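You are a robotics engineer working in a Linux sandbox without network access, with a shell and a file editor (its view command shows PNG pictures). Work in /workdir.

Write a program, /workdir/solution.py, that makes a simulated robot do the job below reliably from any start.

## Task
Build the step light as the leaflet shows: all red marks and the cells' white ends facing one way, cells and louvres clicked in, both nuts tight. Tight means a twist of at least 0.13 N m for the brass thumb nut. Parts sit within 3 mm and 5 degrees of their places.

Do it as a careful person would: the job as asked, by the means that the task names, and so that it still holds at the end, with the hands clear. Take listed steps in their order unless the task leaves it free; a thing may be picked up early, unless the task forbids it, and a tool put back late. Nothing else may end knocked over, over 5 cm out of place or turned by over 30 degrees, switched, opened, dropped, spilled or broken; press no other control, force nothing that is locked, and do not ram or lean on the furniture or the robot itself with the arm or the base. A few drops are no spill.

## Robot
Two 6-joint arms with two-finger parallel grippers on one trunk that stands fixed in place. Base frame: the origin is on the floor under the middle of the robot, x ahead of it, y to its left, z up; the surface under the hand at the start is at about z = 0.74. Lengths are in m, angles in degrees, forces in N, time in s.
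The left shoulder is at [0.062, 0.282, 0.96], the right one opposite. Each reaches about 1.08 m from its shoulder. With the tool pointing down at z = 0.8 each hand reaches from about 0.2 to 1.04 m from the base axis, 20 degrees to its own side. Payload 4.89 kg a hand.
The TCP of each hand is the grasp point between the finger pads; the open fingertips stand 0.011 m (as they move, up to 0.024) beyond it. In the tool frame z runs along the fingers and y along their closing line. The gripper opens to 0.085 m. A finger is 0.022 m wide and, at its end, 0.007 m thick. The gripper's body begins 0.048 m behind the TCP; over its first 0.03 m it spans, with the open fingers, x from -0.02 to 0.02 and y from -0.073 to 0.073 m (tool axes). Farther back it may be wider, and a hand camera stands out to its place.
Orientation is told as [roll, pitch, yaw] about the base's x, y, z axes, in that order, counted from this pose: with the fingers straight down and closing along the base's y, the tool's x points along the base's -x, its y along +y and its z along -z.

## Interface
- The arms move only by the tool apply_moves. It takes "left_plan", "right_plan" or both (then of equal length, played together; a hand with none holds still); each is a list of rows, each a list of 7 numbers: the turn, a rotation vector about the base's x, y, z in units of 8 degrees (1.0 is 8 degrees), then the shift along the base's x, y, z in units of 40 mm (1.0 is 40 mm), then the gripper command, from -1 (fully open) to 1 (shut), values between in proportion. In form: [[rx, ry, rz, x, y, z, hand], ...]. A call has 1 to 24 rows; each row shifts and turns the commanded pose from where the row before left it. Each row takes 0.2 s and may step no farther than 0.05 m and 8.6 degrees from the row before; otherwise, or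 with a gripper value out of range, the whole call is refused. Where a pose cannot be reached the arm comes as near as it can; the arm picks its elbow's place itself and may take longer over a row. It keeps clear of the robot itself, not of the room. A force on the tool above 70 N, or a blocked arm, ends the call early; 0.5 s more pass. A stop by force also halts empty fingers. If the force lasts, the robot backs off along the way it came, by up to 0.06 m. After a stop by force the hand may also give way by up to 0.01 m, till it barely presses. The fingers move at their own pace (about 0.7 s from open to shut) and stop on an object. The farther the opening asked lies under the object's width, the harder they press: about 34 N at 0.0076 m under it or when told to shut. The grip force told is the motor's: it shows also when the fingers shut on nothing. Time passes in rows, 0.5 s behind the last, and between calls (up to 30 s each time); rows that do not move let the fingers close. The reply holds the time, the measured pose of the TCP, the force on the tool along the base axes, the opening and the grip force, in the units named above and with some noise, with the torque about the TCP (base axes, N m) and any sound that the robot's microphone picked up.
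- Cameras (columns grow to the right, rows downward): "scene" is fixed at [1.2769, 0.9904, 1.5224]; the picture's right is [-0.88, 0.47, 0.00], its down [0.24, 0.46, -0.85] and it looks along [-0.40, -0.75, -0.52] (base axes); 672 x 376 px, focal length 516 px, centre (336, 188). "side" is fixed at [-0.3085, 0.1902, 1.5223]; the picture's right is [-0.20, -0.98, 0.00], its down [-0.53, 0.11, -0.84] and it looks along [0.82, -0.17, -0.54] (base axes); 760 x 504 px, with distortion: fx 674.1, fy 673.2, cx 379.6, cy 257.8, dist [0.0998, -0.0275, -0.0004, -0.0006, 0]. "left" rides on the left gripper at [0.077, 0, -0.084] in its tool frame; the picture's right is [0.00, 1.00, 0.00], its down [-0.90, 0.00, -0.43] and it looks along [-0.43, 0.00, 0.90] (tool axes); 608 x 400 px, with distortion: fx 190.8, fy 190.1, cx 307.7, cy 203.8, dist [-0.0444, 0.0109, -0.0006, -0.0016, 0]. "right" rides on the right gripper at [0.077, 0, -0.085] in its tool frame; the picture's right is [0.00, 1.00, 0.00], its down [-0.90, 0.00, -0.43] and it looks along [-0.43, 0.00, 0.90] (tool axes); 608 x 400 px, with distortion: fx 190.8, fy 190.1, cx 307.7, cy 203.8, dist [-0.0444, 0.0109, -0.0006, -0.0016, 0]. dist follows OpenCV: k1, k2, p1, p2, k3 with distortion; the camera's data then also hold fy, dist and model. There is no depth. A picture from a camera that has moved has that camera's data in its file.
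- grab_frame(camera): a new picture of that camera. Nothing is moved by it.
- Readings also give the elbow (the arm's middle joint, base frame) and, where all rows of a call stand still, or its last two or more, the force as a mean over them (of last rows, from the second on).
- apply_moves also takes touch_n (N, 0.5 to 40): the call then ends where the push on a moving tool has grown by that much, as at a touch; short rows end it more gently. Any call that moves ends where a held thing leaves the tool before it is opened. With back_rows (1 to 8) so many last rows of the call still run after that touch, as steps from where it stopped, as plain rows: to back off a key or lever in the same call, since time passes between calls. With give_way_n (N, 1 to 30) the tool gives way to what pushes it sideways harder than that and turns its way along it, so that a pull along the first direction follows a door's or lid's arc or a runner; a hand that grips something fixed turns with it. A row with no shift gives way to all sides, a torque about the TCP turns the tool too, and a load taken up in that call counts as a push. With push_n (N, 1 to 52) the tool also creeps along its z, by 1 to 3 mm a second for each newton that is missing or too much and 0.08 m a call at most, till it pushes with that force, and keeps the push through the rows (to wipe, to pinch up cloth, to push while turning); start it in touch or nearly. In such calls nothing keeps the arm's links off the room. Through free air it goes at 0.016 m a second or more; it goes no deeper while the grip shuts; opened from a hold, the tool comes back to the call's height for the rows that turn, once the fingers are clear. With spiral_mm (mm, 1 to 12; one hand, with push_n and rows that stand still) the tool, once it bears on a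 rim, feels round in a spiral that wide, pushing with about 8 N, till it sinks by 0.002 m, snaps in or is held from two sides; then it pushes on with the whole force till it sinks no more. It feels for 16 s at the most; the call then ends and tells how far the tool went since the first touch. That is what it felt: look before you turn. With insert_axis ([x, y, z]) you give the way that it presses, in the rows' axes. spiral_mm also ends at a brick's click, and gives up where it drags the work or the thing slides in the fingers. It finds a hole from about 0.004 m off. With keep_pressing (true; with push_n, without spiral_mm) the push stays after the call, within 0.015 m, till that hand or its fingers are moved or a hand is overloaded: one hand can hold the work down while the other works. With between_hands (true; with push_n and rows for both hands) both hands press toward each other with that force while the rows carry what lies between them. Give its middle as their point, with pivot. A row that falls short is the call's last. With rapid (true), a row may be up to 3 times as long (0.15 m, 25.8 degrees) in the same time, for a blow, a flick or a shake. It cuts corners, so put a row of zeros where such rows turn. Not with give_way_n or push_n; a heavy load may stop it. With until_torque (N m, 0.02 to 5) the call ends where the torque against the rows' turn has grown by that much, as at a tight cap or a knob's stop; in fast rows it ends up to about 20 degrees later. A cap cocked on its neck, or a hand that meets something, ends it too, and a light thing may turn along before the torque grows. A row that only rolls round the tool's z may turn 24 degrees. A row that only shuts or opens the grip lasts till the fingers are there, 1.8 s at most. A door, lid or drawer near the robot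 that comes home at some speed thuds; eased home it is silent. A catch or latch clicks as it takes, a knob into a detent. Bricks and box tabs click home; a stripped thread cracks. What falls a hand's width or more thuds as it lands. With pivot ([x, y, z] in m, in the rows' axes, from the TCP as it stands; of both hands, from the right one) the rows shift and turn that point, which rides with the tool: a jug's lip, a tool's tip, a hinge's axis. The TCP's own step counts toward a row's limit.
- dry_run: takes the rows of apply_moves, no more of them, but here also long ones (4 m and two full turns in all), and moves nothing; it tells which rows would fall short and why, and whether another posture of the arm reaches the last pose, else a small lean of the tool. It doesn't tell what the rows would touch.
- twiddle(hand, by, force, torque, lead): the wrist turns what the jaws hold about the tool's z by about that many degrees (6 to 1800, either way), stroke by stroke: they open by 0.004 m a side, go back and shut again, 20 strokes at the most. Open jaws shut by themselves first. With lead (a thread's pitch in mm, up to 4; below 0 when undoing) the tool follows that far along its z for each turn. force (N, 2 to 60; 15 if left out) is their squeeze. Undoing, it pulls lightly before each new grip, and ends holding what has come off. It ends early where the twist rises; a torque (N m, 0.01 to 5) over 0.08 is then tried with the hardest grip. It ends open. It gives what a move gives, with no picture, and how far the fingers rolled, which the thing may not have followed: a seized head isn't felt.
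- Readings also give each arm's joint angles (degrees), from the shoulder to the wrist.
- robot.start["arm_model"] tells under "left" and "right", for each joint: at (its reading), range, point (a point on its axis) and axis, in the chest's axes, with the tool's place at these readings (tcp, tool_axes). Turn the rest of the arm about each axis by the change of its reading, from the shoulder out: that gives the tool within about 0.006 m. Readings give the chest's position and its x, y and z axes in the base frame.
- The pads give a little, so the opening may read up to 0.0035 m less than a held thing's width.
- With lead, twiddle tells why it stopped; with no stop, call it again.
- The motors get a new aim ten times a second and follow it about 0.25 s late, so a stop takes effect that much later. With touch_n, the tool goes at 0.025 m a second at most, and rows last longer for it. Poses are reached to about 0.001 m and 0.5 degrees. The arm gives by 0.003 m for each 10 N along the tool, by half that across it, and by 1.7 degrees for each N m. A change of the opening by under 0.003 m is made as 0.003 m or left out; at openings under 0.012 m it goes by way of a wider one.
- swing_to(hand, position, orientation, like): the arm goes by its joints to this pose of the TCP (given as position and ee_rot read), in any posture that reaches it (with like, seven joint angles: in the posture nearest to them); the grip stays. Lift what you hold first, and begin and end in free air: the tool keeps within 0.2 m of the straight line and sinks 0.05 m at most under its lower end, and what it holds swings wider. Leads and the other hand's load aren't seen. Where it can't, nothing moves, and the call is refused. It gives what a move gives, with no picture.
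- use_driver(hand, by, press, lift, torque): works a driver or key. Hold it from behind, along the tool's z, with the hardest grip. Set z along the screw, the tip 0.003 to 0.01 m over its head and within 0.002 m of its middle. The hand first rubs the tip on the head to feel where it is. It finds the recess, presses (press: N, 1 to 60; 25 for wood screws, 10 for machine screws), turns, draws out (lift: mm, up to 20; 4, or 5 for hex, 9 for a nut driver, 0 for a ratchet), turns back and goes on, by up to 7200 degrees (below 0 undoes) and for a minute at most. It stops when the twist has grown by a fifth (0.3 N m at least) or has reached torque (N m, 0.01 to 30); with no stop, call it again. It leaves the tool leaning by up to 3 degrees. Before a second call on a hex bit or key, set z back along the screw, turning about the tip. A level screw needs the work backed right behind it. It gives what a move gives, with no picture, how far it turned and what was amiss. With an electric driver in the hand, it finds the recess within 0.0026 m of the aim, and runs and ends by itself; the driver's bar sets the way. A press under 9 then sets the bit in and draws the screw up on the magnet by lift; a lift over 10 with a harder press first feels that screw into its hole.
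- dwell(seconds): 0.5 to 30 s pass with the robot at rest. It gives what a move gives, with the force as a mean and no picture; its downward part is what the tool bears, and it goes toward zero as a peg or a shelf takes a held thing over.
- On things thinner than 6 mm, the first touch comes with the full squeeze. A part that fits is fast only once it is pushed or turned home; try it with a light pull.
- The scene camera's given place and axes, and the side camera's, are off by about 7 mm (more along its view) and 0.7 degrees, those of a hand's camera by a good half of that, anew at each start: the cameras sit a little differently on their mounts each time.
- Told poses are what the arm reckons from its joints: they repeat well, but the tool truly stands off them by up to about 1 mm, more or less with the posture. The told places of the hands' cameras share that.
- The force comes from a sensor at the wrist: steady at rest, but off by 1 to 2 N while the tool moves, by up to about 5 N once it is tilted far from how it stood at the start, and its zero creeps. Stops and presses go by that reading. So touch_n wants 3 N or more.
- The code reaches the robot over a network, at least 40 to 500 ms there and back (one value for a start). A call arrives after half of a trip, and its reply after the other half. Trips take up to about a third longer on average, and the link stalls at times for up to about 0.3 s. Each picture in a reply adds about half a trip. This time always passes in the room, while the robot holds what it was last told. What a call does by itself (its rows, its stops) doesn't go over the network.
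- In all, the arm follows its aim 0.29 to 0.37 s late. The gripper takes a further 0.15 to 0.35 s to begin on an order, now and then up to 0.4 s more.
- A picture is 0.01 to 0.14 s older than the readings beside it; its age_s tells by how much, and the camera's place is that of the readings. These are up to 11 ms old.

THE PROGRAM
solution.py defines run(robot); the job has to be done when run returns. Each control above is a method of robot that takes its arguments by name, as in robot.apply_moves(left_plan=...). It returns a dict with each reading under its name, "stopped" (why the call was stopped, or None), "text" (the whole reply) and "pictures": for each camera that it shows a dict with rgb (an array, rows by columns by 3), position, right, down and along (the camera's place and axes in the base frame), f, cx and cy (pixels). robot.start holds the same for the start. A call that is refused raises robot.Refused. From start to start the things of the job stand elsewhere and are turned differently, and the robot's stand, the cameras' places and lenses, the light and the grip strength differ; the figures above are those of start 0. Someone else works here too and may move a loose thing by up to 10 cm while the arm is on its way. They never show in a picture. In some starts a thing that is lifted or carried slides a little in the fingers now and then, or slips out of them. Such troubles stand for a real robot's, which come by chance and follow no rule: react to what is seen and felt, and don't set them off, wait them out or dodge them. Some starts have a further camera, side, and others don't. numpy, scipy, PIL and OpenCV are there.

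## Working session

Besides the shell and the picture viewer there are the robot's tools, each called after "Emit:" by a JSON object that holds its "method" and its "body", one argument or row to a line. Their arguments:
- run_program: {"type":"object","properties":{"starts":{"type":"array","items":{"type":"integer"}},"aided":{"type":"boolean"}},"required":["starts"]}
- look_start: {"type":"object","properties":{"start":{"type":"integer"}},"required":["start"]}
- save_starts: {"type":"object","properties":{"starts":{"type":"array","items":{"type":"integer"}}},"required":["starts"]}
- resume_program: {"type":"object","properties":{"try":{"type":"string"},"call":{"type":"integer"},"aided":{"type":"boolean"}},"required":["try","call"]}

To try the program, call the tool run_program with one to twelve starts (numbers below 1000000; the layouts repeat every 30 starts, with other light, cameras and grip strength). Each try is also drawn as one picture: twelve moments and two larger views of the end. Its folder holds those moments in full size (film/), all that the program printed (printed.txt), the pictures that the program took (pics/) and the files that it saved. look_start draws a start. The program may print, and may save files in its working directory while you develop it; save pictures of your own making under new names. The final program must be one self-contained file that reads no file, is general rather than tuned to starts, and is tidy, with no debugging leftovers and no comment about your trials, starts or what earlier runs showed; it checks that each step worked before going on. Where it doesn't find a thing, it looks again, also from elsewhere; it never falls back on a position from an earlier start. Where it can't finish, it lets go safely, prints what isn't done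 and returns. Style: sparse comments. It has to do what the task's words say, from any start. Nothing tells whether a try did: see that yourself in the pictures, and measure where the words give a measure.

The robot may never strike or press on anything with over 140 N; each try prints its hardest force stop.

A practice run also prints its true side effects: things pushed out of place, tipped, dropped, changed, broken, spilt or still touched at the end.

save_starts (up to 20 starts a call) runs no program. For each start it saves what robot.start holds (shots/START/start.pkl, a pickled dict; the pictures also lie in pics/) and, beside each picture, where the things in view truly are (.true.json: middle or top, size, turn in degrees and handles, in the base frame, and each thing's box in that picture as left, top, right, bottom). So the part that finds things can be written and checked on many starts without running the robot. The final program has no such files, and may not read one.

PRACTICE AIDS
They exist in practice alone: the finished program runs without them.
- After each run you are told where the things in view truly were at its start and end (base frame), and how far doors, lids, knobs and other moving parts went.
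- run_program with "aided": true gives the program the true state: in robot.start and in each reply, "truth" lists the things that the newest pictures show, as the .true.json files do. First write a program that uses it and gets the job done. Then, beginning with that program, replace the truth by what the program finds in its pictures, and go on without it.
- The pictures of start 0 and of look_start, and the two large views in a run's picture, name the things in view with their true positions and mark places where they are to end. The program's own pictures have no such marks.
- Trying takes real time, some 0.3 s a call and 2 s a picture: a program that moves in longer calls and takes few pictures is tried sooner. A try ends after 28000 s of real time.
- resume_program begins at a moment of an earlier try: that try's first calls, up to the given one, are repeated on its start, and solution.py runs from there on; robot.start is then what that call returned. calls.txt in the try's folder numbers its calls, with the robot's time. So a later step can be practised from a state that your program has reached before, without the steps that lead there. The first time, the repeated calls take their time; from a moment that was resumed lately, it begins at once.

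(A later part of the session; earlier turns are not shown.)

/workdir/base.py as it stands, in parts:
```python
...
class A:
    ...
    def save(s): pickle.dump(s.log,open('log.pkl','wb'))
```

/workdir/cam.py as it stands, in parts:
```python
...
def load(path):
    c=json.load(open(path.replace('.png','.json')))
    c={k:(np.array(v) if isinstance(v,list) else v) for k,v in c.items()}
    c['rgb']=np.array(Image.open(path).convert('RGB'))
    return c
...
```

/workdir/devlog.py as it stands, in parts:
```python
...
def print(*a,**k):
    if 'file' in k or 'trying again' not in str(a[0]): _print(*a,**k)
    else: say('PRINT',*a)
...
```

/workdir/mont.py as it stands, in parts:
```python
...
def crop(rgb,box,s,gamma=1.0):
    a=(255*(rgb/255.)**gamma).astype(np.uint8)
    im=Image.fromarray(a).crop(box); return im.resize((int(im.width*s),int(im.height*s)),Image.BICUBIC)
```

Emit:
{"method": "run_program", "body": {
  "starts": [146,147,148,149,150,151,152,153,154,155]
}}

```text
start 146: the program ran to its end; ended at 1065 s after 378 calls; force stops 0; side effects: none; picture: runs/029_start146/film.png
truly, at the start (base frame, m): step light housing middle [0.746, 0.161, 0.769], turned -156.0 degrees; green lamp board middle [0.952, 0.301, 0.751], turned -144.0 degrees; white reflector middle [0.994, 0.243, 0.755], turned -144.0 degrees; blue lens middle [1.036, 0.185, 0.753], turned -144.0 degrees; step light cover middle [0.881, -0.119, 0.757], turned -137.0 degrees; green cell middle [0.622, 0.046, 0.753], turned -139.0 degrees; green cell middle [0.649, 0.014, 0.753], turned -139.0 degrees; green cell middle [0.677, -0.018, 0.753], turned -139.0 degrees; brass thumb nut middle [0.77, -0.311, 0.746], turned -130.0 degrees; brass thumb nut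 middle [0.61, -0.062, 0.746], turned 153.0 degrees; black louvre middle [0.798, 0.031, 0.745], turned 164.0 degrees; black louvre middle [0.774, -0.101, 0.745], turned -105.0 degrees; black louvre middle [0.593, -0.199, 0.745], turned 101.0 degrees; black louvre middle [0.652, -0.28, 0.745], turned 40.0 degrees; cell rest middle [0.648, 0.015, 0.746], turned -139.0 degrees; step light leaflet middle [1.006, -0.328, 0.873], turned -141.0 degrees
truly, at the end (base frame, m): step light housing middle [0.745, 0.163, 0.769], turned -156.0 degrees; green lamp board middle [0.745, 0.163, 0.765], turned -156.0 degrees; white reflector middle [0.745, 0.163, 0.772], turned -156.0 degrees; blue lens middle [0.745, 0.163, 0.78], turned -156.0 degrees; step light cover middle [0.745, 0.164, 0.775], turned -157.0 degrees; green cell middle [0.798, 0.186, 0.755], turned -156.0 degrees; green cell middle [0.745, 0.163, 0.755], turned -156.0 degrees; green cell middle [0.693, 0.141, 0.755], turned -156.0 degrees; brass thumb nut middle [0.653, 0.123, 0.794], turned 105.0 degrees; brass thumb nut middle [0.838, 0.204, 0.794], turned 13.0 degrees; black louvre middle [0.794, 0.185, 0.793], turned -156.0 degrees; black louvre middle [0.728, 0.157, 0.793], turned -157.0 degrees; black louvre middle [0.761, 0.171, 0.793], turned -157.0 degrees; black louvre middle [0.695, 0.142, 0.793], turned -157.0 degrees
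The step light is built.

start 147: the program ran to its end; ended at 1293 s after 454 calls; force stops 0; side effects: none; picture: runs/029_start147/film.png
truly, at the start (base frame, m): step light housing middle [0.708, 0.197, 0.769], turned -119.0 degrees; green lamp board middle [0.944, 0.261, 0.751], turned -143.0 degrees; white reflector middle [0.988, 0.204, 0.755], turned -143.0 degrees; blue lens middle [1.032, 0.147, 0.753], turned -143.0 degrees; step light cover middle [0.849, -0.009, 0.757], turned -123.0 degrees; green cell middle [0.642, -0.056, 0.753], turned -134.0 degrees; green cell middle [0.672, -0.085, 0.753], turned -134.0 degrees; green cell middle [0.702, -0.114, 0.753], turned -134.0 degrees; brass thumb nut middle [0.795, 0.072, 0.746], turned -4.0 degrees; brass thumb nut middle [0.413, 0.049, 0.746], turned -167.0 degrees; black louvre middle [0.728, -0.167, 0.745], turned -56.0 degrees; black louvre middle [0.51, -0.083, 0.745], turned -6.0 degrees; black louvre middle [0.662, -0.275, 0.745], turned 167.0 degrees; black louvre middle [0.577, 0.063, 0.745], turned 133.0 degrees; step light leaflet middle [0.967, -0.177, 0.873], turned -127.0 degrees; cell rest middle [0.671, -0.084, 0.746], turned -134.0 degrees
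truly, at the end (base frame, m): step light housing middle [0.707, 0.197, 0.769], turned -119.0 degrees; green lamp board middle [0.707, 0.197, 0.765], turned -119.0 degrees; white reflector middle [0.706, 0.197, 0.772], turned -119.0 degrees; blue lens middle [0.706, 0.197, 0.78], turned -119.0 degrees; step light cover middle [0.707, 0.197, 0.775], turned -119.0 degrees; green cell middle [0.734, 0.247, 0.755], turned -119.0 degrees; green cell middle [0.707, 0.197, 0.755], turned -119.0 degrees; green cell middle [0.68, 0.147, 0.755], turned -118.0 degrees; brass thumb nut middle [0.755, 0.286, 0.794], turned -122.0 degrees; brass thumb nut middle [0.658, 0.108, 0.794], turned 89.0 degrees; black louvre middle [0.699, 0.181, 0.793], turned -119.0 degrees; black louvre middle [0.716, 0.213, 0.793], turned -119.0 degrees; black louvre middle [0.681, 0.15, 0.793], turned -119.0 degrees; black louvre middle [0.733, 0.244, 0.793], turned -119.0 degrees
the cell has slipped out of the fingers; trying again
the cover has slipped out of the fingers; trying again
the louvre has slid in the fingers; trying again
the louvre has slipped out of the fingers; trying again
the louvre has slid in the fingers; trying again
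The step light is built.

start 148: the program ran to its end; ended at 3702 s after 886 calls; force stops 0; side effects: none; picture: runs/029_start148/film.png
truly, at the start (base frame, m): step light housing middle [0.788, 0.215, 0.769], turned -93.0 degrees; green lamp board middle [0.96, 0.353, 0.751], turned -124.0 degrees; white reflector middle [1.02, 0.313, 0.755], turned -124.0 degrees; blue lens middle [1.08, 0.273, 0.753], turned -124.0 degrees; step light cover middle [0.975, 0.023, 0.757], turned 79.0 degrees; green cell middle [0.699, 0.002, 0.753], turned -166.0 degrees; green cell middle [0.709, -0.039, 0.753], turned -166.0 degrees; green cell middle [0.719, -0.079, 0.753], turned -166.0 degrees; brass thumb nut middle [0.705, -0.182, 0.746], turned 48.0 degrees; brass thumb nut middle [0.822, -0.282, 0.746], turned 151.0 degrees; black louvre middle [0.628, 0.065, 0.745], turned -64.0 degrees; black louvre middle [0.58, 0.007, 0.745], turned 51.0 degrees; black louvre middle [0.787, -0.165, 0.745], turned 29.0 degrees; black louvre middle [0.854, -0.084, 0.745], turned 75.0 degrees; cell rest middle [0.709, -0.038, 0.746], turned -166.0 degrees
truly, at the end (base frame, m): step light housing middle [0.79, 0.217, 0.769], turned -93.0 degrees; green lamp board middle [0.79, 0.217, 0.765], turned 88.0 degrees; white reflector middle [0.79, 0.217, 0.772], turned 88.0 degrees; blue lens middle [0.79, 0.217, 0.78], turned 88.0 degrees; step light cover middle [0.791, 0.217, 0.775], turned -93.0 degrees; green cell middle [0.793, 0.274, 0.755], turned -92.0 degrees; green cell middle [0.79, 0.217, 0.755], turned -93.0 degrees; green cell middle [0.787, 0.16, 0.755], turned -93.0 degrees; brass thumb nut middle [0.785, 0.116, 0.794], turned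 62.0 degrees; brass thumb nut middle [0.795, 0.318, 0.794], turned 75.0 degrees; black louvre middle [0.793, 0.271, 0.793], turned -93.0 degrees; black louvre middle [0.792, 0.235, 0.793], turned -92.0 degrees; black louvre middle [0.788, 0.163, 0.793], turned -93.0 degrees; black louvre middle [0.79, 0.199, 0.793], turned -93.0 degrees
the cell has slid in the fingers; trying again
the louvre is no longer under the hand; trying again
the louvre has slid in the fingers; trying again
the nut has slipped out of the fingers; trying again
the nut does not tighten; trying again
the nut has slid in the fingers; trying again
the nut does not tighten; trying again
the nut does not tighten; trying again
the nut does not tighten; trying again
the nut does not tighten; trying again
the nut does not tighten; trying again
the nut has slipped out of the fingers; trying again
The step light is built.

start 149: the program ran to its end; ended at 1159 s after 431 calls; force stops 0; side effects: none; picture: runs/029_start149/film.png
truly, at the start (base frame, m): step light housing middle [0.695, 0.086, 0.769], turned -61.0 degrees; green lamp board middle [0.886, 0.274, 0.751], turned -119.0 degrees; white reflector middle [0.949, 0.239, 0.755], turned -119.0 degrees; blue lens middle [1.012, 0.205, 0.753], turned -119.0 degrees; step light cover middle [0.936, -0.028, 0.757], turned 138.0 degrees; green cell middle [0.699, -0.121, 0.753], turned -130.0 degrees; green cell middle [0.731, -0.148, 0.753], turned -130.0 degrees; green cell middle [0.763, -0.175, 0.753], turned -130.0 degrees; brass thumb nut middle [0.641, -0.23, 0.746], turned 134.0 degrees; brass thumb nut middle [0.704, -0.365, 0.746], turned -93.0 degrees; black louvre middle [0.882, -0.225, 0.745], turned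 -70.0 degrees; black louvre middle [0.755, -0.31, 0.745], turned 66.0 degrees; black louvre middle [0.486, 0.075, 0.745], turned -51.0 degrees; black louvre middle [0.591, -0.301, 0.745], turned -149.0 degrees; cell rest middle [0.73, -0.147, 0.746], turned -130.0 degrees; parts rest middle [0.949, 0.239, 0.745], turned -119.0 degrees
truly, at the end (base frame, m): step light housing middle [0.696, 0.084, 0.769], turned -61.0 degrees; green lamp board middle [0.696, 0.083, 0.765], turned 119.0 degrees; white reflector middle [0.697, 0.084, 0.772], turned 119.0 degrees; blue lens middle [0.696, 0.083, 0.78], turned 119.0 degrees; step light cover middle [0.696, 0.084, 0.775], turned -61.0 degrees; green cell middle [0.668, 0.133, 0.755], turned -61.0 degrees; green cell middle [0.696, 0.084, 0.756], turned -61.0 degrees; green cell middle [0.724, 0.034, 0.755], turned -61.0 degrees; brass thumb nut middle [0.647, 0.171, 0.794], turned 57.0 degrees; brass thumb nut middle [0.746, -0.004, 0.794], turned -172.0 degrees; black louvre middle [0.723, 0.037, 0.793], turned -60.0 degrees; black louvre middle [0.705, 0.069, 0.793], turned -61.0 degrees; black louvre middle [0.67, 0.131, 0.793], turned -60.0 degrees; black louvre middle [0.687, 0.1, 0.793], turned -61.0 degrees
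the lens has slipped out of the fingers; trying again
the louvre meets its place askew; trying again
The step light is built.

start 150: the program ran to its end; ended at 1020 s after 372 calls; force stops 0; side effects: none; picture: runs/029_start150/film.png
truly, at the start (base frame, m): step light housing middle [0.642, 0.077, 0.769], turned 141.0 degrees; green lamp board middle [0.837, 0.296, 0.751], turned -116.0 degrees; white reflector middle [0.902, 0.265, 0.755], turned -116.0 degrees; blue lens middle [0.967, 0.233, 0.753], turned -116.0 degrees; step light cover middle [0.804, -0.02, 0.757], turned -140.0 degrees; green cell middle [0.599, -0.059, 0.753], turned -137.0 degrees; green cell middle [0.628, -0.09, 0.753], turned -137.0 degrees; green cell middle [0.657, -0.12, 0.753], turned -137.0 degrees; brass thumb nut middle [0.531, -0.217, 0.746], turned -178.0 degrees; brass thumb nut middle [0.603, 0.007, 0.746], turned 33.0 degrees; black louvre middle [0.951, -0.018, 0.745], turned 91.0 degrees; black louvre middle [0.85, -0.128, 0.745], turned 179.0 degrees; black louvre middle [0.715, -0.319, 0.745], turned 95.0 degrees; black louvre middle [0.462, -0.062, 0.745], turned 107.0 degrees; parts rest middle [0.902, 0.265, 0.745], turned -116.0 degrees; cell rest middle [0.627, -0.089, 0.746], turned -137.0 degrees
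truly, at the end (base frame, m): step light housing middle [0.642, 0.078, 0.769], turned 141.0 degrees; green lamp board middle [0.642, 0.078, 0.765], turned 141.0 degrees; white reflector middle [0.642, 0.078, 0.772], turned 141.0 degrees; blue lens middle [0.642, 0.078, 0.78], turned 141.0 degrees; step light cover middle [0.641, 0.078, 0.775], turned 141.0 degrees; green cell middle [0.686, 0.042, 0.755], turned 141.0 degrees; green cell middle [0.642, 0.078, 0.755], turned 141.0 degrees; green cell middle [0.598, 0.114, 0.755], turned 141.0 degrees; brass thumb nut middle [0.564, 0.141, 0.794], turned -71.0 degrees; brass thumb nut middle [0.721, 0.014, 0.794], turned 126.0 degrees; black louvre middle [0.599, 0.112, 0.793], turned 141.0 degrees; black louvre middle [0.655, 0.066, 0.793], turned 141.0 degrees; black louvre middle [0.627, 0.089, 0.793], turned 140.0 degrees; black louvre middle [0.683, 0.044, 0.793], turned 141.0 degrees
The step light is built.

start 151: the program ran to its end; ended at 1011 s after 378 calls; force stops 0; side effects: none; picture: runs/029_start151/film.png
truly, at the start (base frame, m): step light housing middle [0.742, 0.17, 0.769], turned 79.0 degrees; green lamp board middle [0.888, 0.455, 0.751], turned -172.0 degrees; white reflector middle [0.898, 0.384, 0.755], turned -172.0 degrees; blue lens middle [0.907, 0.312, 0.753], turned -172.0 degrees; step light cover middle [0.85, 0.032, 0.757], turned -155.0 degrees; green cell middle [0.546, 0.025, 0.753], turned -142.0 degrees; green cell middle [0.572, -0.008, 0.753], turned -142.0 degrees; green cell middle [0.598, -0.041, 0.753], turned -142.0 degrees; brass thumb nut middle [0.57, 0.1, 0.746], turned 21.0 degrees; brass thumb nut middle [0.443, -0.06, 0.746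], turned -137.0 degrees; black louvre middle [0.645, -0.061, 0.745], turned -44.0 degrees; black louvre middle [0.573, -0.177, 0.745], turned 70.0 degrees; black louvre middle [0.469, -0.093, 0.745], turned 128.0 degrees; black louvre middle [0.838, -0.124, 0.745], turned -35.0 degrees; cell rest middle [0.572, -0.007, 0.746], turned -142.0 degrees; parts rest middle [0.898, 0.384, 0.745], turned -172.0 degrees
truly, at the end (base frame, m): step light housing middle [0.741, 0.171, 0.769], turned 79.0 degrees; green lamp board middle [0.742, 0.17, 0.765], turned -101.0 degrees; white reflector middle [0.741, 0.17, 0.772], turned -101.0 degrees; blue lens middle [0.741, 0.17, 0.78], turned -101.0 degrees; step light cover middle [0.741, 0.17, 0.775], turned 79.0 degrees; green cell middle [0.73, 0.115, 0.755], turned 79.0 degrees; green cell middle [0.741, 0.171, 0.755], turned 79.0 degrees; green cell middle [0.752, 0.227, 0.755], turned 79.0 degrees; brass thumb nut middle [0.722, 0.072, 0.794], turned 100.0 degrees; brass thumb nut middle [0.761, 0.27, 0.794], turned -41.0 degrees; black louvre middle [0.738, 0.152, 0.793], turned 79.0 degrees; black louvre middle [0.744, 0.188, 0.793], turned 79.0 degrees; black louvre middle [0.731, 0.117, 0.793], turned 79.0 degrees; black louvre middle [0.751, 0.223, 0.793], turned 79.0 degrees
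The step light is built.

start 152: the program ran to its end; ended at 1094 s after 378 calls; force stops 0; side effects: none; picture: runs/029_start152/film.png
truly, at the start (base frame, m): step light housing middle [0.705, 0.201, 0.769], turned -147.0 degrees; green lamp board middle [1.002, 0.31, 0.751], turned -160.0 degrees; white reflector middle [1.026, 0.242, 0.755], turned -160.0 degrees; blue lens middle [1.05, 0.175, 0.753], turned -160.0 degrees; step light cover middle [0.854, -0.007, 0.757], turned 25.0 degrees; green cell middle [0.587, -0.002, 0.753], turned -101.0 degrees; green cell middle [0.629, -0.01, 0.753], turned -101.0 degrees; green cell middle [0.67, -0.018, 0.753], turned -101.0 degrees; brass thumb nut middle [0.785, -0.176, 0.746], turned -149.0 degrees; brass thumb nut middle [0.519, -0.031, 0.746], turned -132.0 degrees; black louvre middle [0.379, 0.006, 0.745], turned 61.0 degrees; black louvre middle [0.74, 0.113, 0.745], turned -56.0 degrees; black louvre middle [0.527, -0.108, 0.745], turned 30.0 degrees; black louvre middle [0.709, -0.139, 0.745], turned -156.0 degrees; cell rest middle [0.628, -0.01, 0.746], turned -101.0 degrees
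truly, at the end (base frame, m): step light housing middle [0.705, 0.201, 0.769], turned -147.0 degrees; green lamp board middle [0.706, 0.2, 0.765], turned -147.0 degrees; white reflector middle [0.706, 0.201, 0.772], turned -147.0 degrees; blue lens middle [0.705, 0.2, 0.78], turned -147.0 degrees; step light cover middle [0.705, 0.2, 0.775], turned -147.0 degrees; green cell middle [0.705, 0.201, 0.755], turned -147.0 degrees; green cell middle [0.753, 0.232, 0.755], turned -147.0 degrees; green cell middle [0.658, 0.17, 0.755], turned -146.0 degrees; brass thumb nut middle [0.621, 0.145, 0.794], turned 62.0 degrees; brass thumb nut middle [0.79, 0.256, 0.794], turned 95.0 degrees; black louvre middle [0.72, 0.21, 0.793], turned -147.0 degrees; black louvre middle [0.69, 0.19, 0.793], turned -147.0 degrees; black louvre middle [0.66, 0.171, 0.793], turned -147.0 degrees; black louvre middle [0.75, 0.23, 0.793], turned -147.0 degrees
the cover is no longer under the hand; trying again
The step light is built.

start 153: the program ran to its end; ended at 1078 s after 391 calls; force stops 0; side effects: none; picture: runs/029_start153/film.png
truly, at the start (base frame, m): step light housing middle [0.686, 0.151, 0.769], turned -43.0 degrees; green lamp board middle [0.906, 0.312, 0.751], turned -130.0 degrees; white reflector middle [0.962, 0.266, 0.755], turned -130.0 degrees; blue lens middle [1.017, 0.22, 0.753], turned -130.0 degrees; step light cover middle [0.807, -0.005, 0.757], turned -123.0 degrees; green cell middle [0.594, 0.053, 0.753], turned -111.0 degrees; green cell middle [0.633, 0.038, 0.753], turned -111.0 degrees; green cell middle [0.672, 0.023, 0.753], turned -111.0 degrees; brass thumb nut middle [0.512, 0.089, 0.746], turned 84.0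 degrees; brass thumb nut middle [0.584, -0.122, 0.746], turned -89.0 degrees; black louvre middle [0.853, 0.158, 0.745], turned -134.0 degrees; black louvre middle [0.554, -0.224, 0.745], turned 177.0 degrees; black louvre middle [0.913, -0.055, 0.745], turned 8.0 degrees; black louvre middle [0.715, -0.268, 0.745], turned -53.0 degrees; cell rest middle [0.632, 0.038, 0.746], turned -111.0 degrees; parts rest middle [0.962, 0.266, 0.745], turned -130.0 degrees
truly, at the end (base frame, m): step light housing middle [0.685, 0.151, 0.769], turned -42.0 degrees; green lamp board middle [0.685, 0.152, 0.765], turned 138.0 degrees; white reflector middle [0.685, 0.152, 0.772], turned 138.0 degrees; blue lens middle [0.685, 0.152, 0.78], turned 138.0 degrees; step light cover middle [0.685, 0.152, 0.775], turned -42.0 degrees; green cell middle [0.642, 0.189, 0.755], turned -42.0 degrees; green cell middle [0.685, 0.151, 0.755], turned -42.0 degrees; green cell middle [0.727, 0.113, 0.755], turned -42.0 degrees; brass thumb nut middle [0.76, 0.084, 0.794], turned -8.0 degrees; brass thumb nut middle [0.609, 0.218, 0.794], turned -179.0 degrees; black louvre middle [0.644, 0.188, 0.793], turned -41.0 degrees; black louvre middle [0.671, 0.164, 0.793], turned -42.0 degrees; black louvre middle [0.725, 0.116, 0.793], turned -42.0 degrees; black louvre middle [0.698, 0.14, 0.793], turned -41.0 degrees
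the louvre is no longer under the hand; trying again
The step light is built.

start 154: the program ran to its end; ended at 1187 s after 405 calls; force stops 0; side effects: none; picture: runs/029_start154/film.png
truly, at the start (base frame, m): step light housing middle [0.717, 0.14, 0.769], turned 143.0 degrees; green lamp board middle [0.871, 0.298, 0.751], turned -144.0 degrees; white reflector middle [0.913, 0.239, 0.755], turned -144.0 degrees; blue lens middle [0.955, 0.181, 0.753], turned -144.0 degrees; step light cover middle [0.884, -0.109, 0.757], turned -129.0 degrees; green cell middle [0.618, 0.049, 0.753], turned -119.0 degrees; green cell middle [0.655, 0.029, 0.753], turned -119.0 degrees; green cell middle [0.692, 0.009, 0.753], turned -119.0 degrees; brass thumb nut middle [0.73, -0.044, 0.746], turned 175.0 degrees; brass thumb nut middle [0.578, -0.208, 0.746], turned -164.0 degrees; black louvre middle [0.652, -0.293, 0.745], turned -84.0 degrees; black louvre middle [0.628, -0.136, 0.745], turned -119.0 degrees; black louvre middle [0.783, -0.005, 0.745], turned 143.0 degrees; black louvre middle [0.743, -0.192, 0.745], turned 24.0 degrees; cell rest middle [0.654, 0.03, 0.746], turned -119.0 degrees; parts rest middle [0.913, 0.239, 0.745], turned -144.0 degrees
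truly, at the end (base frame, m): step light housing middle [0.524, 0.001, 0.769], turned 128.0 degrees; green lamp board middle [0.524, 0.0, 0.765], turned 128.0 degrees; white reflector middle [0.524, 0.001, 0.772], turned 128.0 degrees; blue lens middle [0.524, 0.0, 0.78], turned 128.0 degrees; step light cover middle [0.523, 0.001, 0.775], turned 128.0 degrees; green cell middle [0.559, -0.044, 0.755], turned 128.0 degrees; green cell middle [0.524, 0.001, 0.755], turned 128.0 degrees; green cell middle [0.489, 0.046, 0.755], turned 128.0 degrees; brass thumb nut middle [0.586, -0.079, 0.794], turned -88.0 degrees; brass thumb nut middle [0.462, 0.081, 0.794], turned -64.0 degrees; black louvre middle [0.512, 0.015, 0.793], turned 128.0 degrees; black louvre middle [0.49, 0.044, 0.793], turned 128.0 degrees; black louvre middle [0.534, -0.013, 0.793], turned 128.0 degrees; black louvre middle [0.556, -0.042, 0.793], turned 128.0 degrees
The step light is built.

start 155: the program ran to its end; ended at 1212 s after 442 calls; force stops 0; side effects: none; picture: runs/029_start155/film.png
truly, at the start (base frame, m): step light housing middle [0.66, 0.134, 0.769], turned -171.0 degrees; green lamp board middle [0.946, 0.289, 0.751], turned -140.0 degrees; white reflector middle [0.992, 0.234, 0.755], turned -140.0 degrees; blue lens middle [1.038, 0.178, 0.753], turned -140.0 degrees; step light cover middle [0.798, -0.046, 0.757], turned -79.0 degrees; green cell middle [0.598, -0.042, 0.753], turned -158.0 degrees; green cell middle [0.614, -0.081, 0.753], turned -158.0 degrees; green cell middle [0.629, -0.12, 0.753], turned -158.0 degrees; brass thumb nut middle [0.699, -0.139, 0.746], turned 39.0 degrees; brass thumb nut middle [0.529, -0.172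, 0.746], turned 59.0 degrees; black louvre middle [0.484, 0.114, 0.745], turned -149.0 degrees; black louvre middle [0.775, -0.234, 0.745], turned 154.0 degrees; black louvre middle [0.673, -0.2, 0.745], turned 150.0 degrees; black louvre middle [0.596, -0.312, 0.745], turned -152.0 degrees; cell rest middle [0.613, -0.08, 0.746], turned -158.0 degrees
truly, at the end (base frame, m): step light housing middle [0.699, 0.295, 0.769], turned -112.0 degrees; green lamp board middle [0.7, 0.294, 0.765], turned -112.0 degrees; white reflector middle [0.7, 0.295, 0.772], turned -112.0 degrees; blue lens middle [0.7, 0.295, 0.78], turned -112.0 degrees; step light cover middle [0.699, 0.294, 0.775], turned -113.0 degrees; green cell middle [0.678, 0.242, 0.755], turned -113.0 degrees; green cell middle [0.721, 0.348, 0.755], turned -112.0 degrees; green cell middle [0.699, 0.295, 0.755], turned -113.0 degrees; brass thumb nut middle [0.738, 0.388, 0.794], turned -58.0 degrees; brass thumb nut middle [0.661, 0.202, 0.794], turned -22.0 degrees; black louvre middle [0.706, 0.311, 0.793], turned -113.0 degrees; black louvre middle [0.678, 0.244, 0.793], turned -113.0 degrees; black louvre middle [0.72, 0.344, 0.793], turned -112.0 degrees; black louvre middle [0.692, 0.278, 0.793], turned -113.0 degrees
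the cell has slipped out of the fingers; trying again
the louvre is no longer under the hand; trying again
The step light is built.
```

View /workdir/runs/029_start148/film.png

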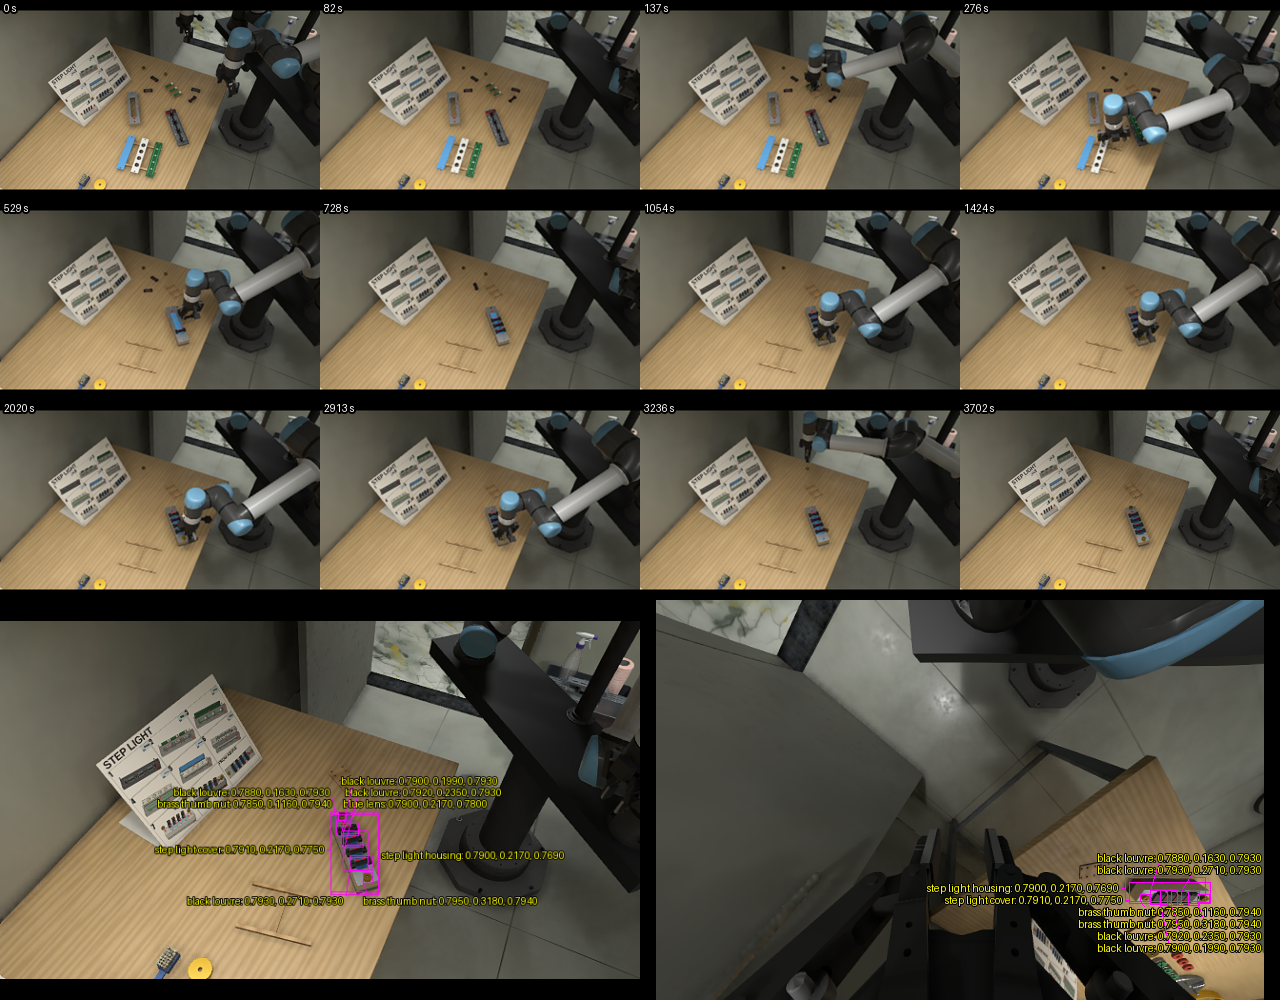

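```bash
cd /workdir; python3 - <<'E'
L=[l.split() for l in open('runs/029_start148/calls.txt')]
out=[];prev=None;last=0
for l in L:
    if not l[0].isdigit(): print(l); continue
    n,t,k=int(l[0]),float(l[1]),l[3]
    if n>330:
        out.append({'apply_moves':'a','grab_frame':f'[g{n}]','twiddle':f' T{n}({t-last:.0f}s) '}[k])
    last=t
print(''.join(out))
E
ls runs/029_start148/pics | head -5; ls runs/029_start148/pics | wc -l
```

```text
[g331]a[g333]aaaaaaaa[g342]aa[g345]aaaa[g350]a[g352]aaaaaaaaaaaaa[g366]aa[g369]aa[g372]aaaaaaaaaaa[g384]aa[g387]aaa[g391]a[g393]aaaaaaaaaaaaa[g407]a[g409]aa[g412]aaaaaaa[g420]a[g422]aaa[g426]a[g428]aa[g431]aaa[g435]a[g437]aaaaaaa T445(51s) a T447(50s) a T449(50s) a T451(51s) a T453(51s) a T455(50s) aaa[g459]a[g461]aa[g464]a[g466]a[g468]aa[g471]a[g473]a[g475]a[g477]a[g479]a[g481]a[g483]aa[g486]aaa[g490]a[g492]aaaaaaaa[g501]aa[g504]aaaa[g509]a[g511]aaaaaaa T519(50s) a T521(51s) a T523(50s) a T525(51s) a T527(51s) a T529(51s) aaa[g533]a[g535]aa[g538]a[g540]a[g542]aa[g545]a[g547]a[g549]a[g551]a[g553]a[g555]a[g557]aa[g560]aaa[g564]a[g566]aaaaaaa T574(50s) a T576(51s) a T578(51s) a T580(50s) a T582(51s) a T584(51s) aaa[g588]a[g590]aa[g593]a[g595]a[g597]aa[g600]a[g602]a[g604]a[g606]a[g608]a[g610]a[g612]aa[g615]aaa[g619]a[g621]aaaaa T627(50s) a T629(51s) a T631(50s) a T633(51s) a T635(50s) a T637(50s) aaa[g641]a[g643]aa[g646]a[g648]a[g650]aa[g653]a[g655]a[g657]a[g659]a[g661]a[g663]a[g665]aa[g668]aaa[g672]a[g674]aaaaaaa T682(50s) a T684(51s) a T686(50s) a T688(51s) a T690(51s) a T692(51s) aaa[g696]a[g698]aa[g701]a[g703]a[g705]aa[g708]a[g710]a[g712]a[g714]a[g716]a[g718]a[g720]aa[g723]aaa[g727]a[g729]aaaa T734(51s) a T736(51s) a T738(51s) a T740(50s) a T742(51s) a T744(51s) aaa[g748]a[g750]aa[g753]a[g755]a[g757]aa[g760]a[g762]a[g764]a[g766]a[g768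]a[g770]a[g772]aa[g775]aaaaa[g781]a[g783]aa[g786]aa[g789]aaaaaaaaaaa[g801]aa[g804]aaa[g808]a[g810]aaaaaa[g817]a[g819]aaaaa T825(50s) a T827(51s) a T829(51s) a T831(14s) a[g833]a[g835]a[g837]aa[g840]aaaaaaaaa[g850]aa[g853]aaa[g857]a[g859]aaaaaaa[g867]a[g869]aaaaaaa T877(51s) a T879(51s) a T881(51s) a T883(12s) a[g885]a
000_left.json
000_left.png
000_right.json
000_right.png
000_scene.json
442
```

```bash
cd /workdir && ls runs/029_start148/pics | grep png | sed -n '90,135p' | tr '\n' ' '; python3 - <<'E'
import glob,json
from PIL import Image,ImageDraw
d='runs/029_start148/pics/'
L=[l.split() for l in open('runs/029_start148/calls.txt') if l[0].isdigit()]
grabs=[int(l[0]) for l in L if l[3]=='grab_frame']
files=sorted(f for f in glob.glob(d+'*.png') if not f.split('/')[-1].startswith('000'))
print(len(grabs),len(files))
m=dict(zip(grabs,files))
json.dump(m,open('tmp/m148.json','w'))
print(open(m[435].replace('.png','.json')).read()[:900])
ids=[409,412,420,422,428,431,435,437,459,461,486,492]
W=Image.new('RGB',(608*3,400*4))
for k,i in enumerate(ids):
    im=Image.open(m[i]).convert('RGB'); ImageDraw.Draw(im).text((5,5),str(i),fill='yellow'); W.paste(im,(608*(k%3),400*(k//3)))
W.save('tmp/a.png')
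E
```

```text
398_left.png 400_left.png 415_left.png 418_right.png 421_right.png 434_left.png 437_left.png 441_left.png 443_left.png 458_left.png 460_left.png 463_left.png 471_right.png 473_right.png 478_left.png 480_left.png 483_left.png 487_left.png 489_left.png 516_left.png 518_left.png 521_right.png 523_right.png 525_right.png 528_left.png 530_left.png 532_left.png 534_left.png 536_left.png 538_left.png 540_left.png 543_left.png 547_left.png 550_left.png 559_left.png 562_left.png 567_left.png 569_left.png 594_left.png 596_left.png 599_right.png 601_right.png 603_right.png 607_left.png 609_left.png 611_left.png 217 217
{"position": [0.7328, 0.2941, 0.9236], "right": [0.9991, -0.0431, -0.003], "down": [-0.0375, -0.8986, 0.4372], "along": [-0.0216, -0.4367, -0.8993], "f": 190.8, "cx": 307.7, "cy": 203.8, "fy": 190.1, "dist": [-0.0444, 0.0109, -0.0006, -0.0016, 0], "model": "radial", "age_s": 0.024}
```

View /workdir/tmp/a.png

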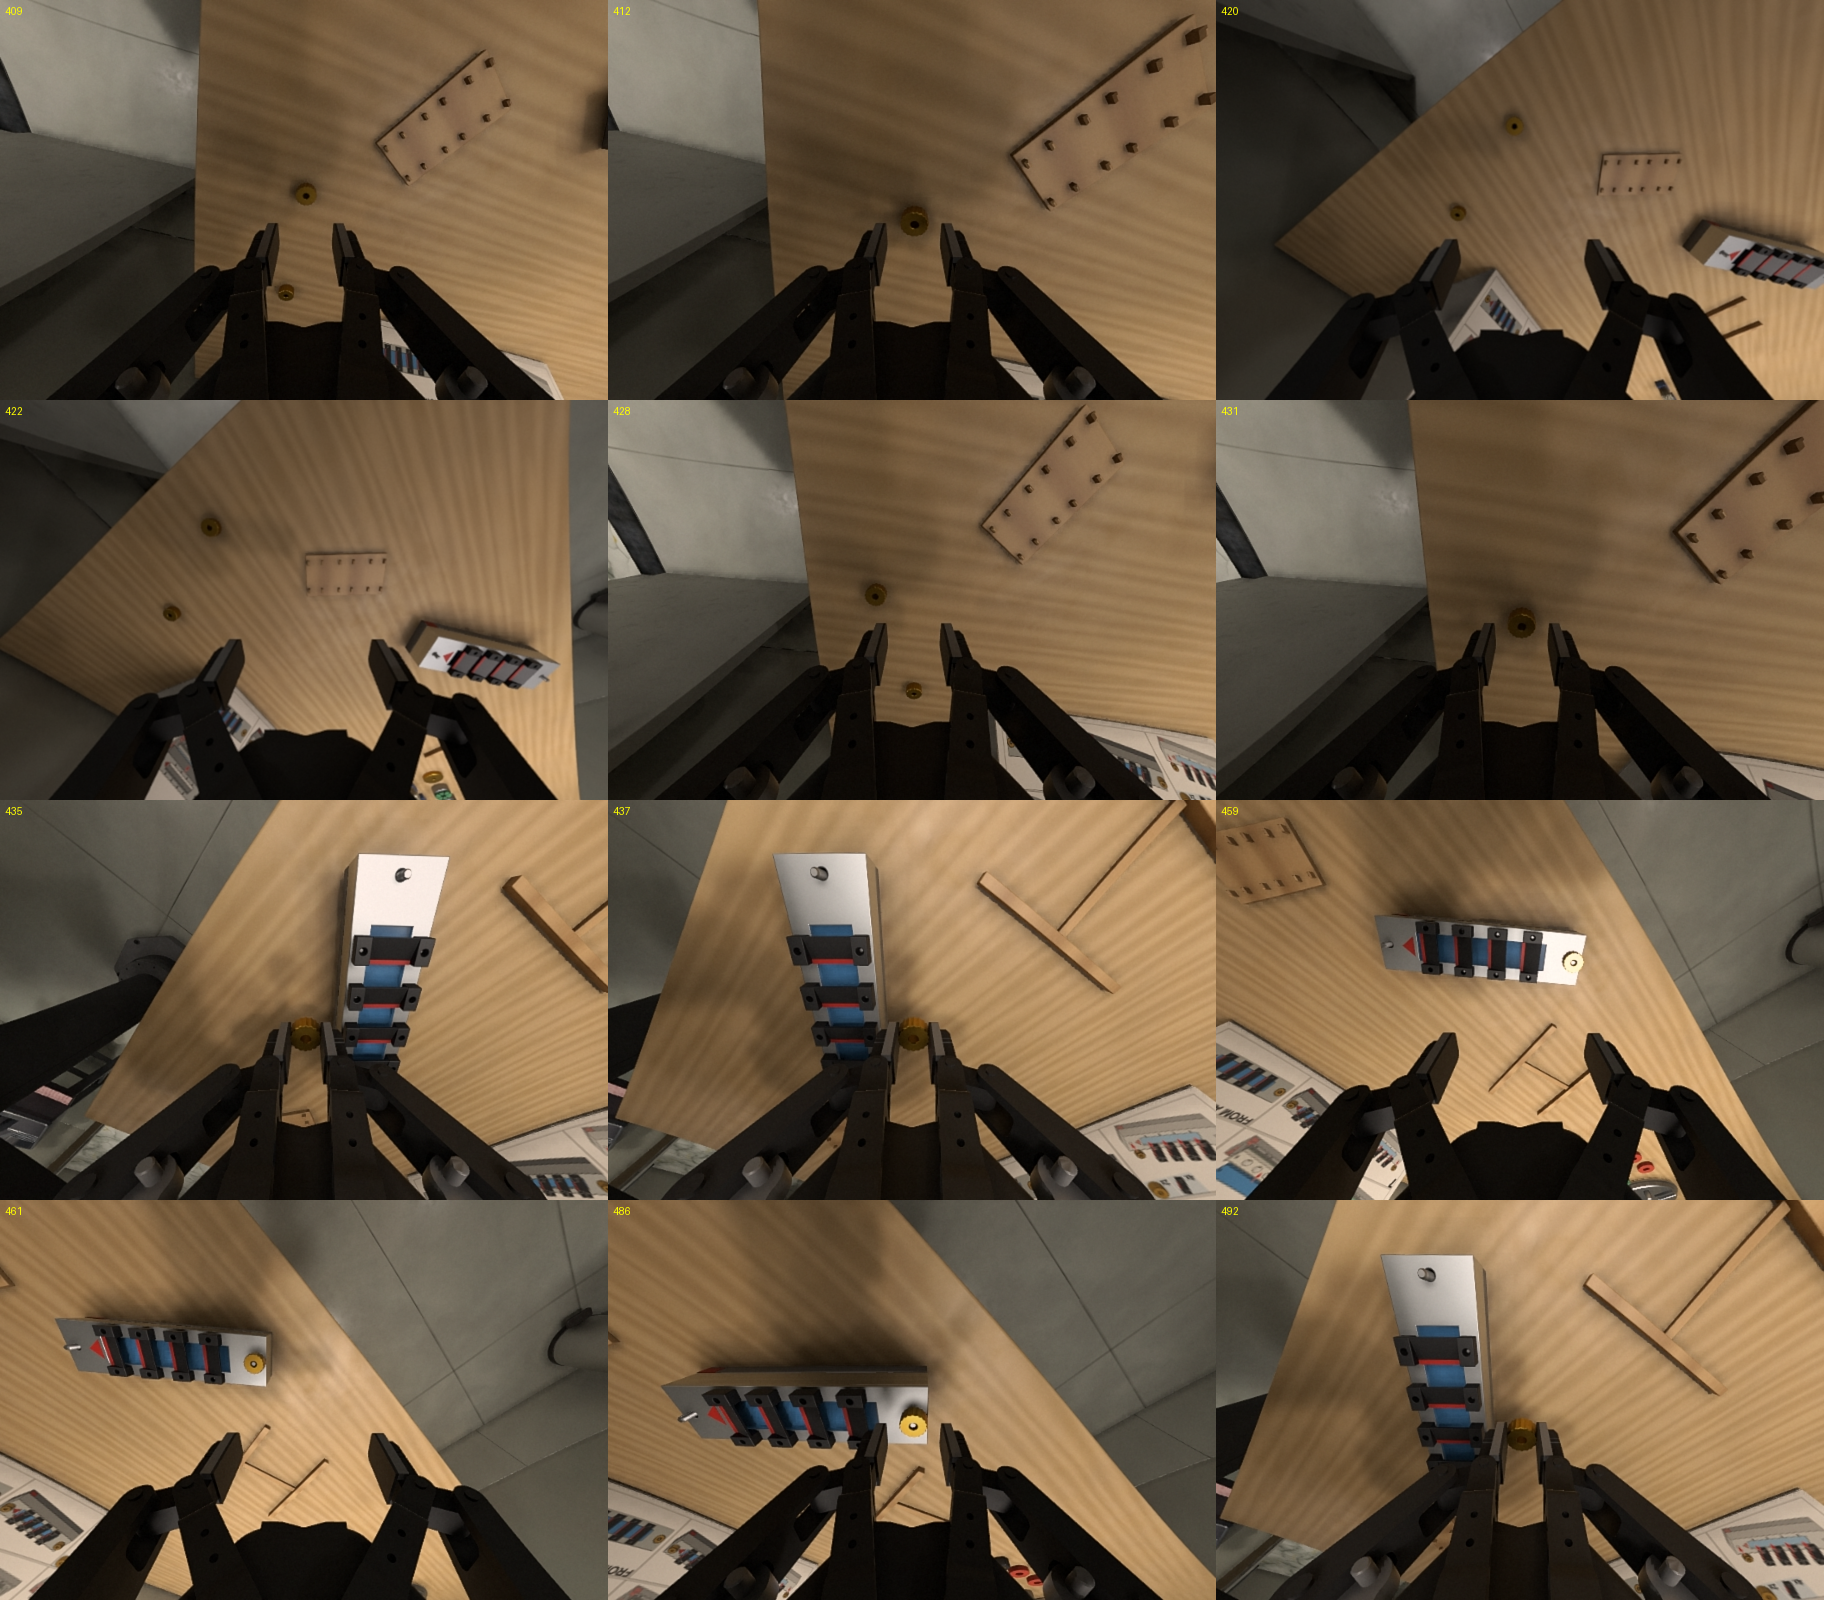

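```bash
cd /workdir && python3 - <<'E'
import json
from PIL import Image,ImageDraw
m={int(k):v for k,v in json.load(open('tmp/m148.json')).items()}
ids=[412,431,435,486,490,501,504,509,560,564,615,668,723,775,781,783,786,789,801,804,808,817,833,840,850,853,857,867]
W=Image.new('RGB',(260*7,260*4))
for k,i in enumerate(ids):
    im=Image.open(m[i]).convert('RGB').crop((306-32,222-32,306+33,222+33)).resize((260,260),Image.BICUBIC)
    im=im.point(lambda v:255*(v/255)**0.65)
    ImageDraw.Draw(im).text((5,5),str(i)+' '+m[i].split('_')[-1],fill='cyan'); W.paste(im,(260*(k%7),260*(k//7)))
W.save('tmp/a.png')
ids=[775,781,783,786,789,801,804,808,817,833,835,840]
W=Image.new('RGB',(456*4,300*3))
for k,i in enumerate(ids):
    im=Image.open(m[i]).convert('RGB').resize((456,300)); ImageDraw.Draw(im).text((5,5),str(i),fill='yellow'); W.paste(im,(456*(k%4),300*(k//4)))
W.save('tmp/b.png')
E
```

```text
(no output)
```

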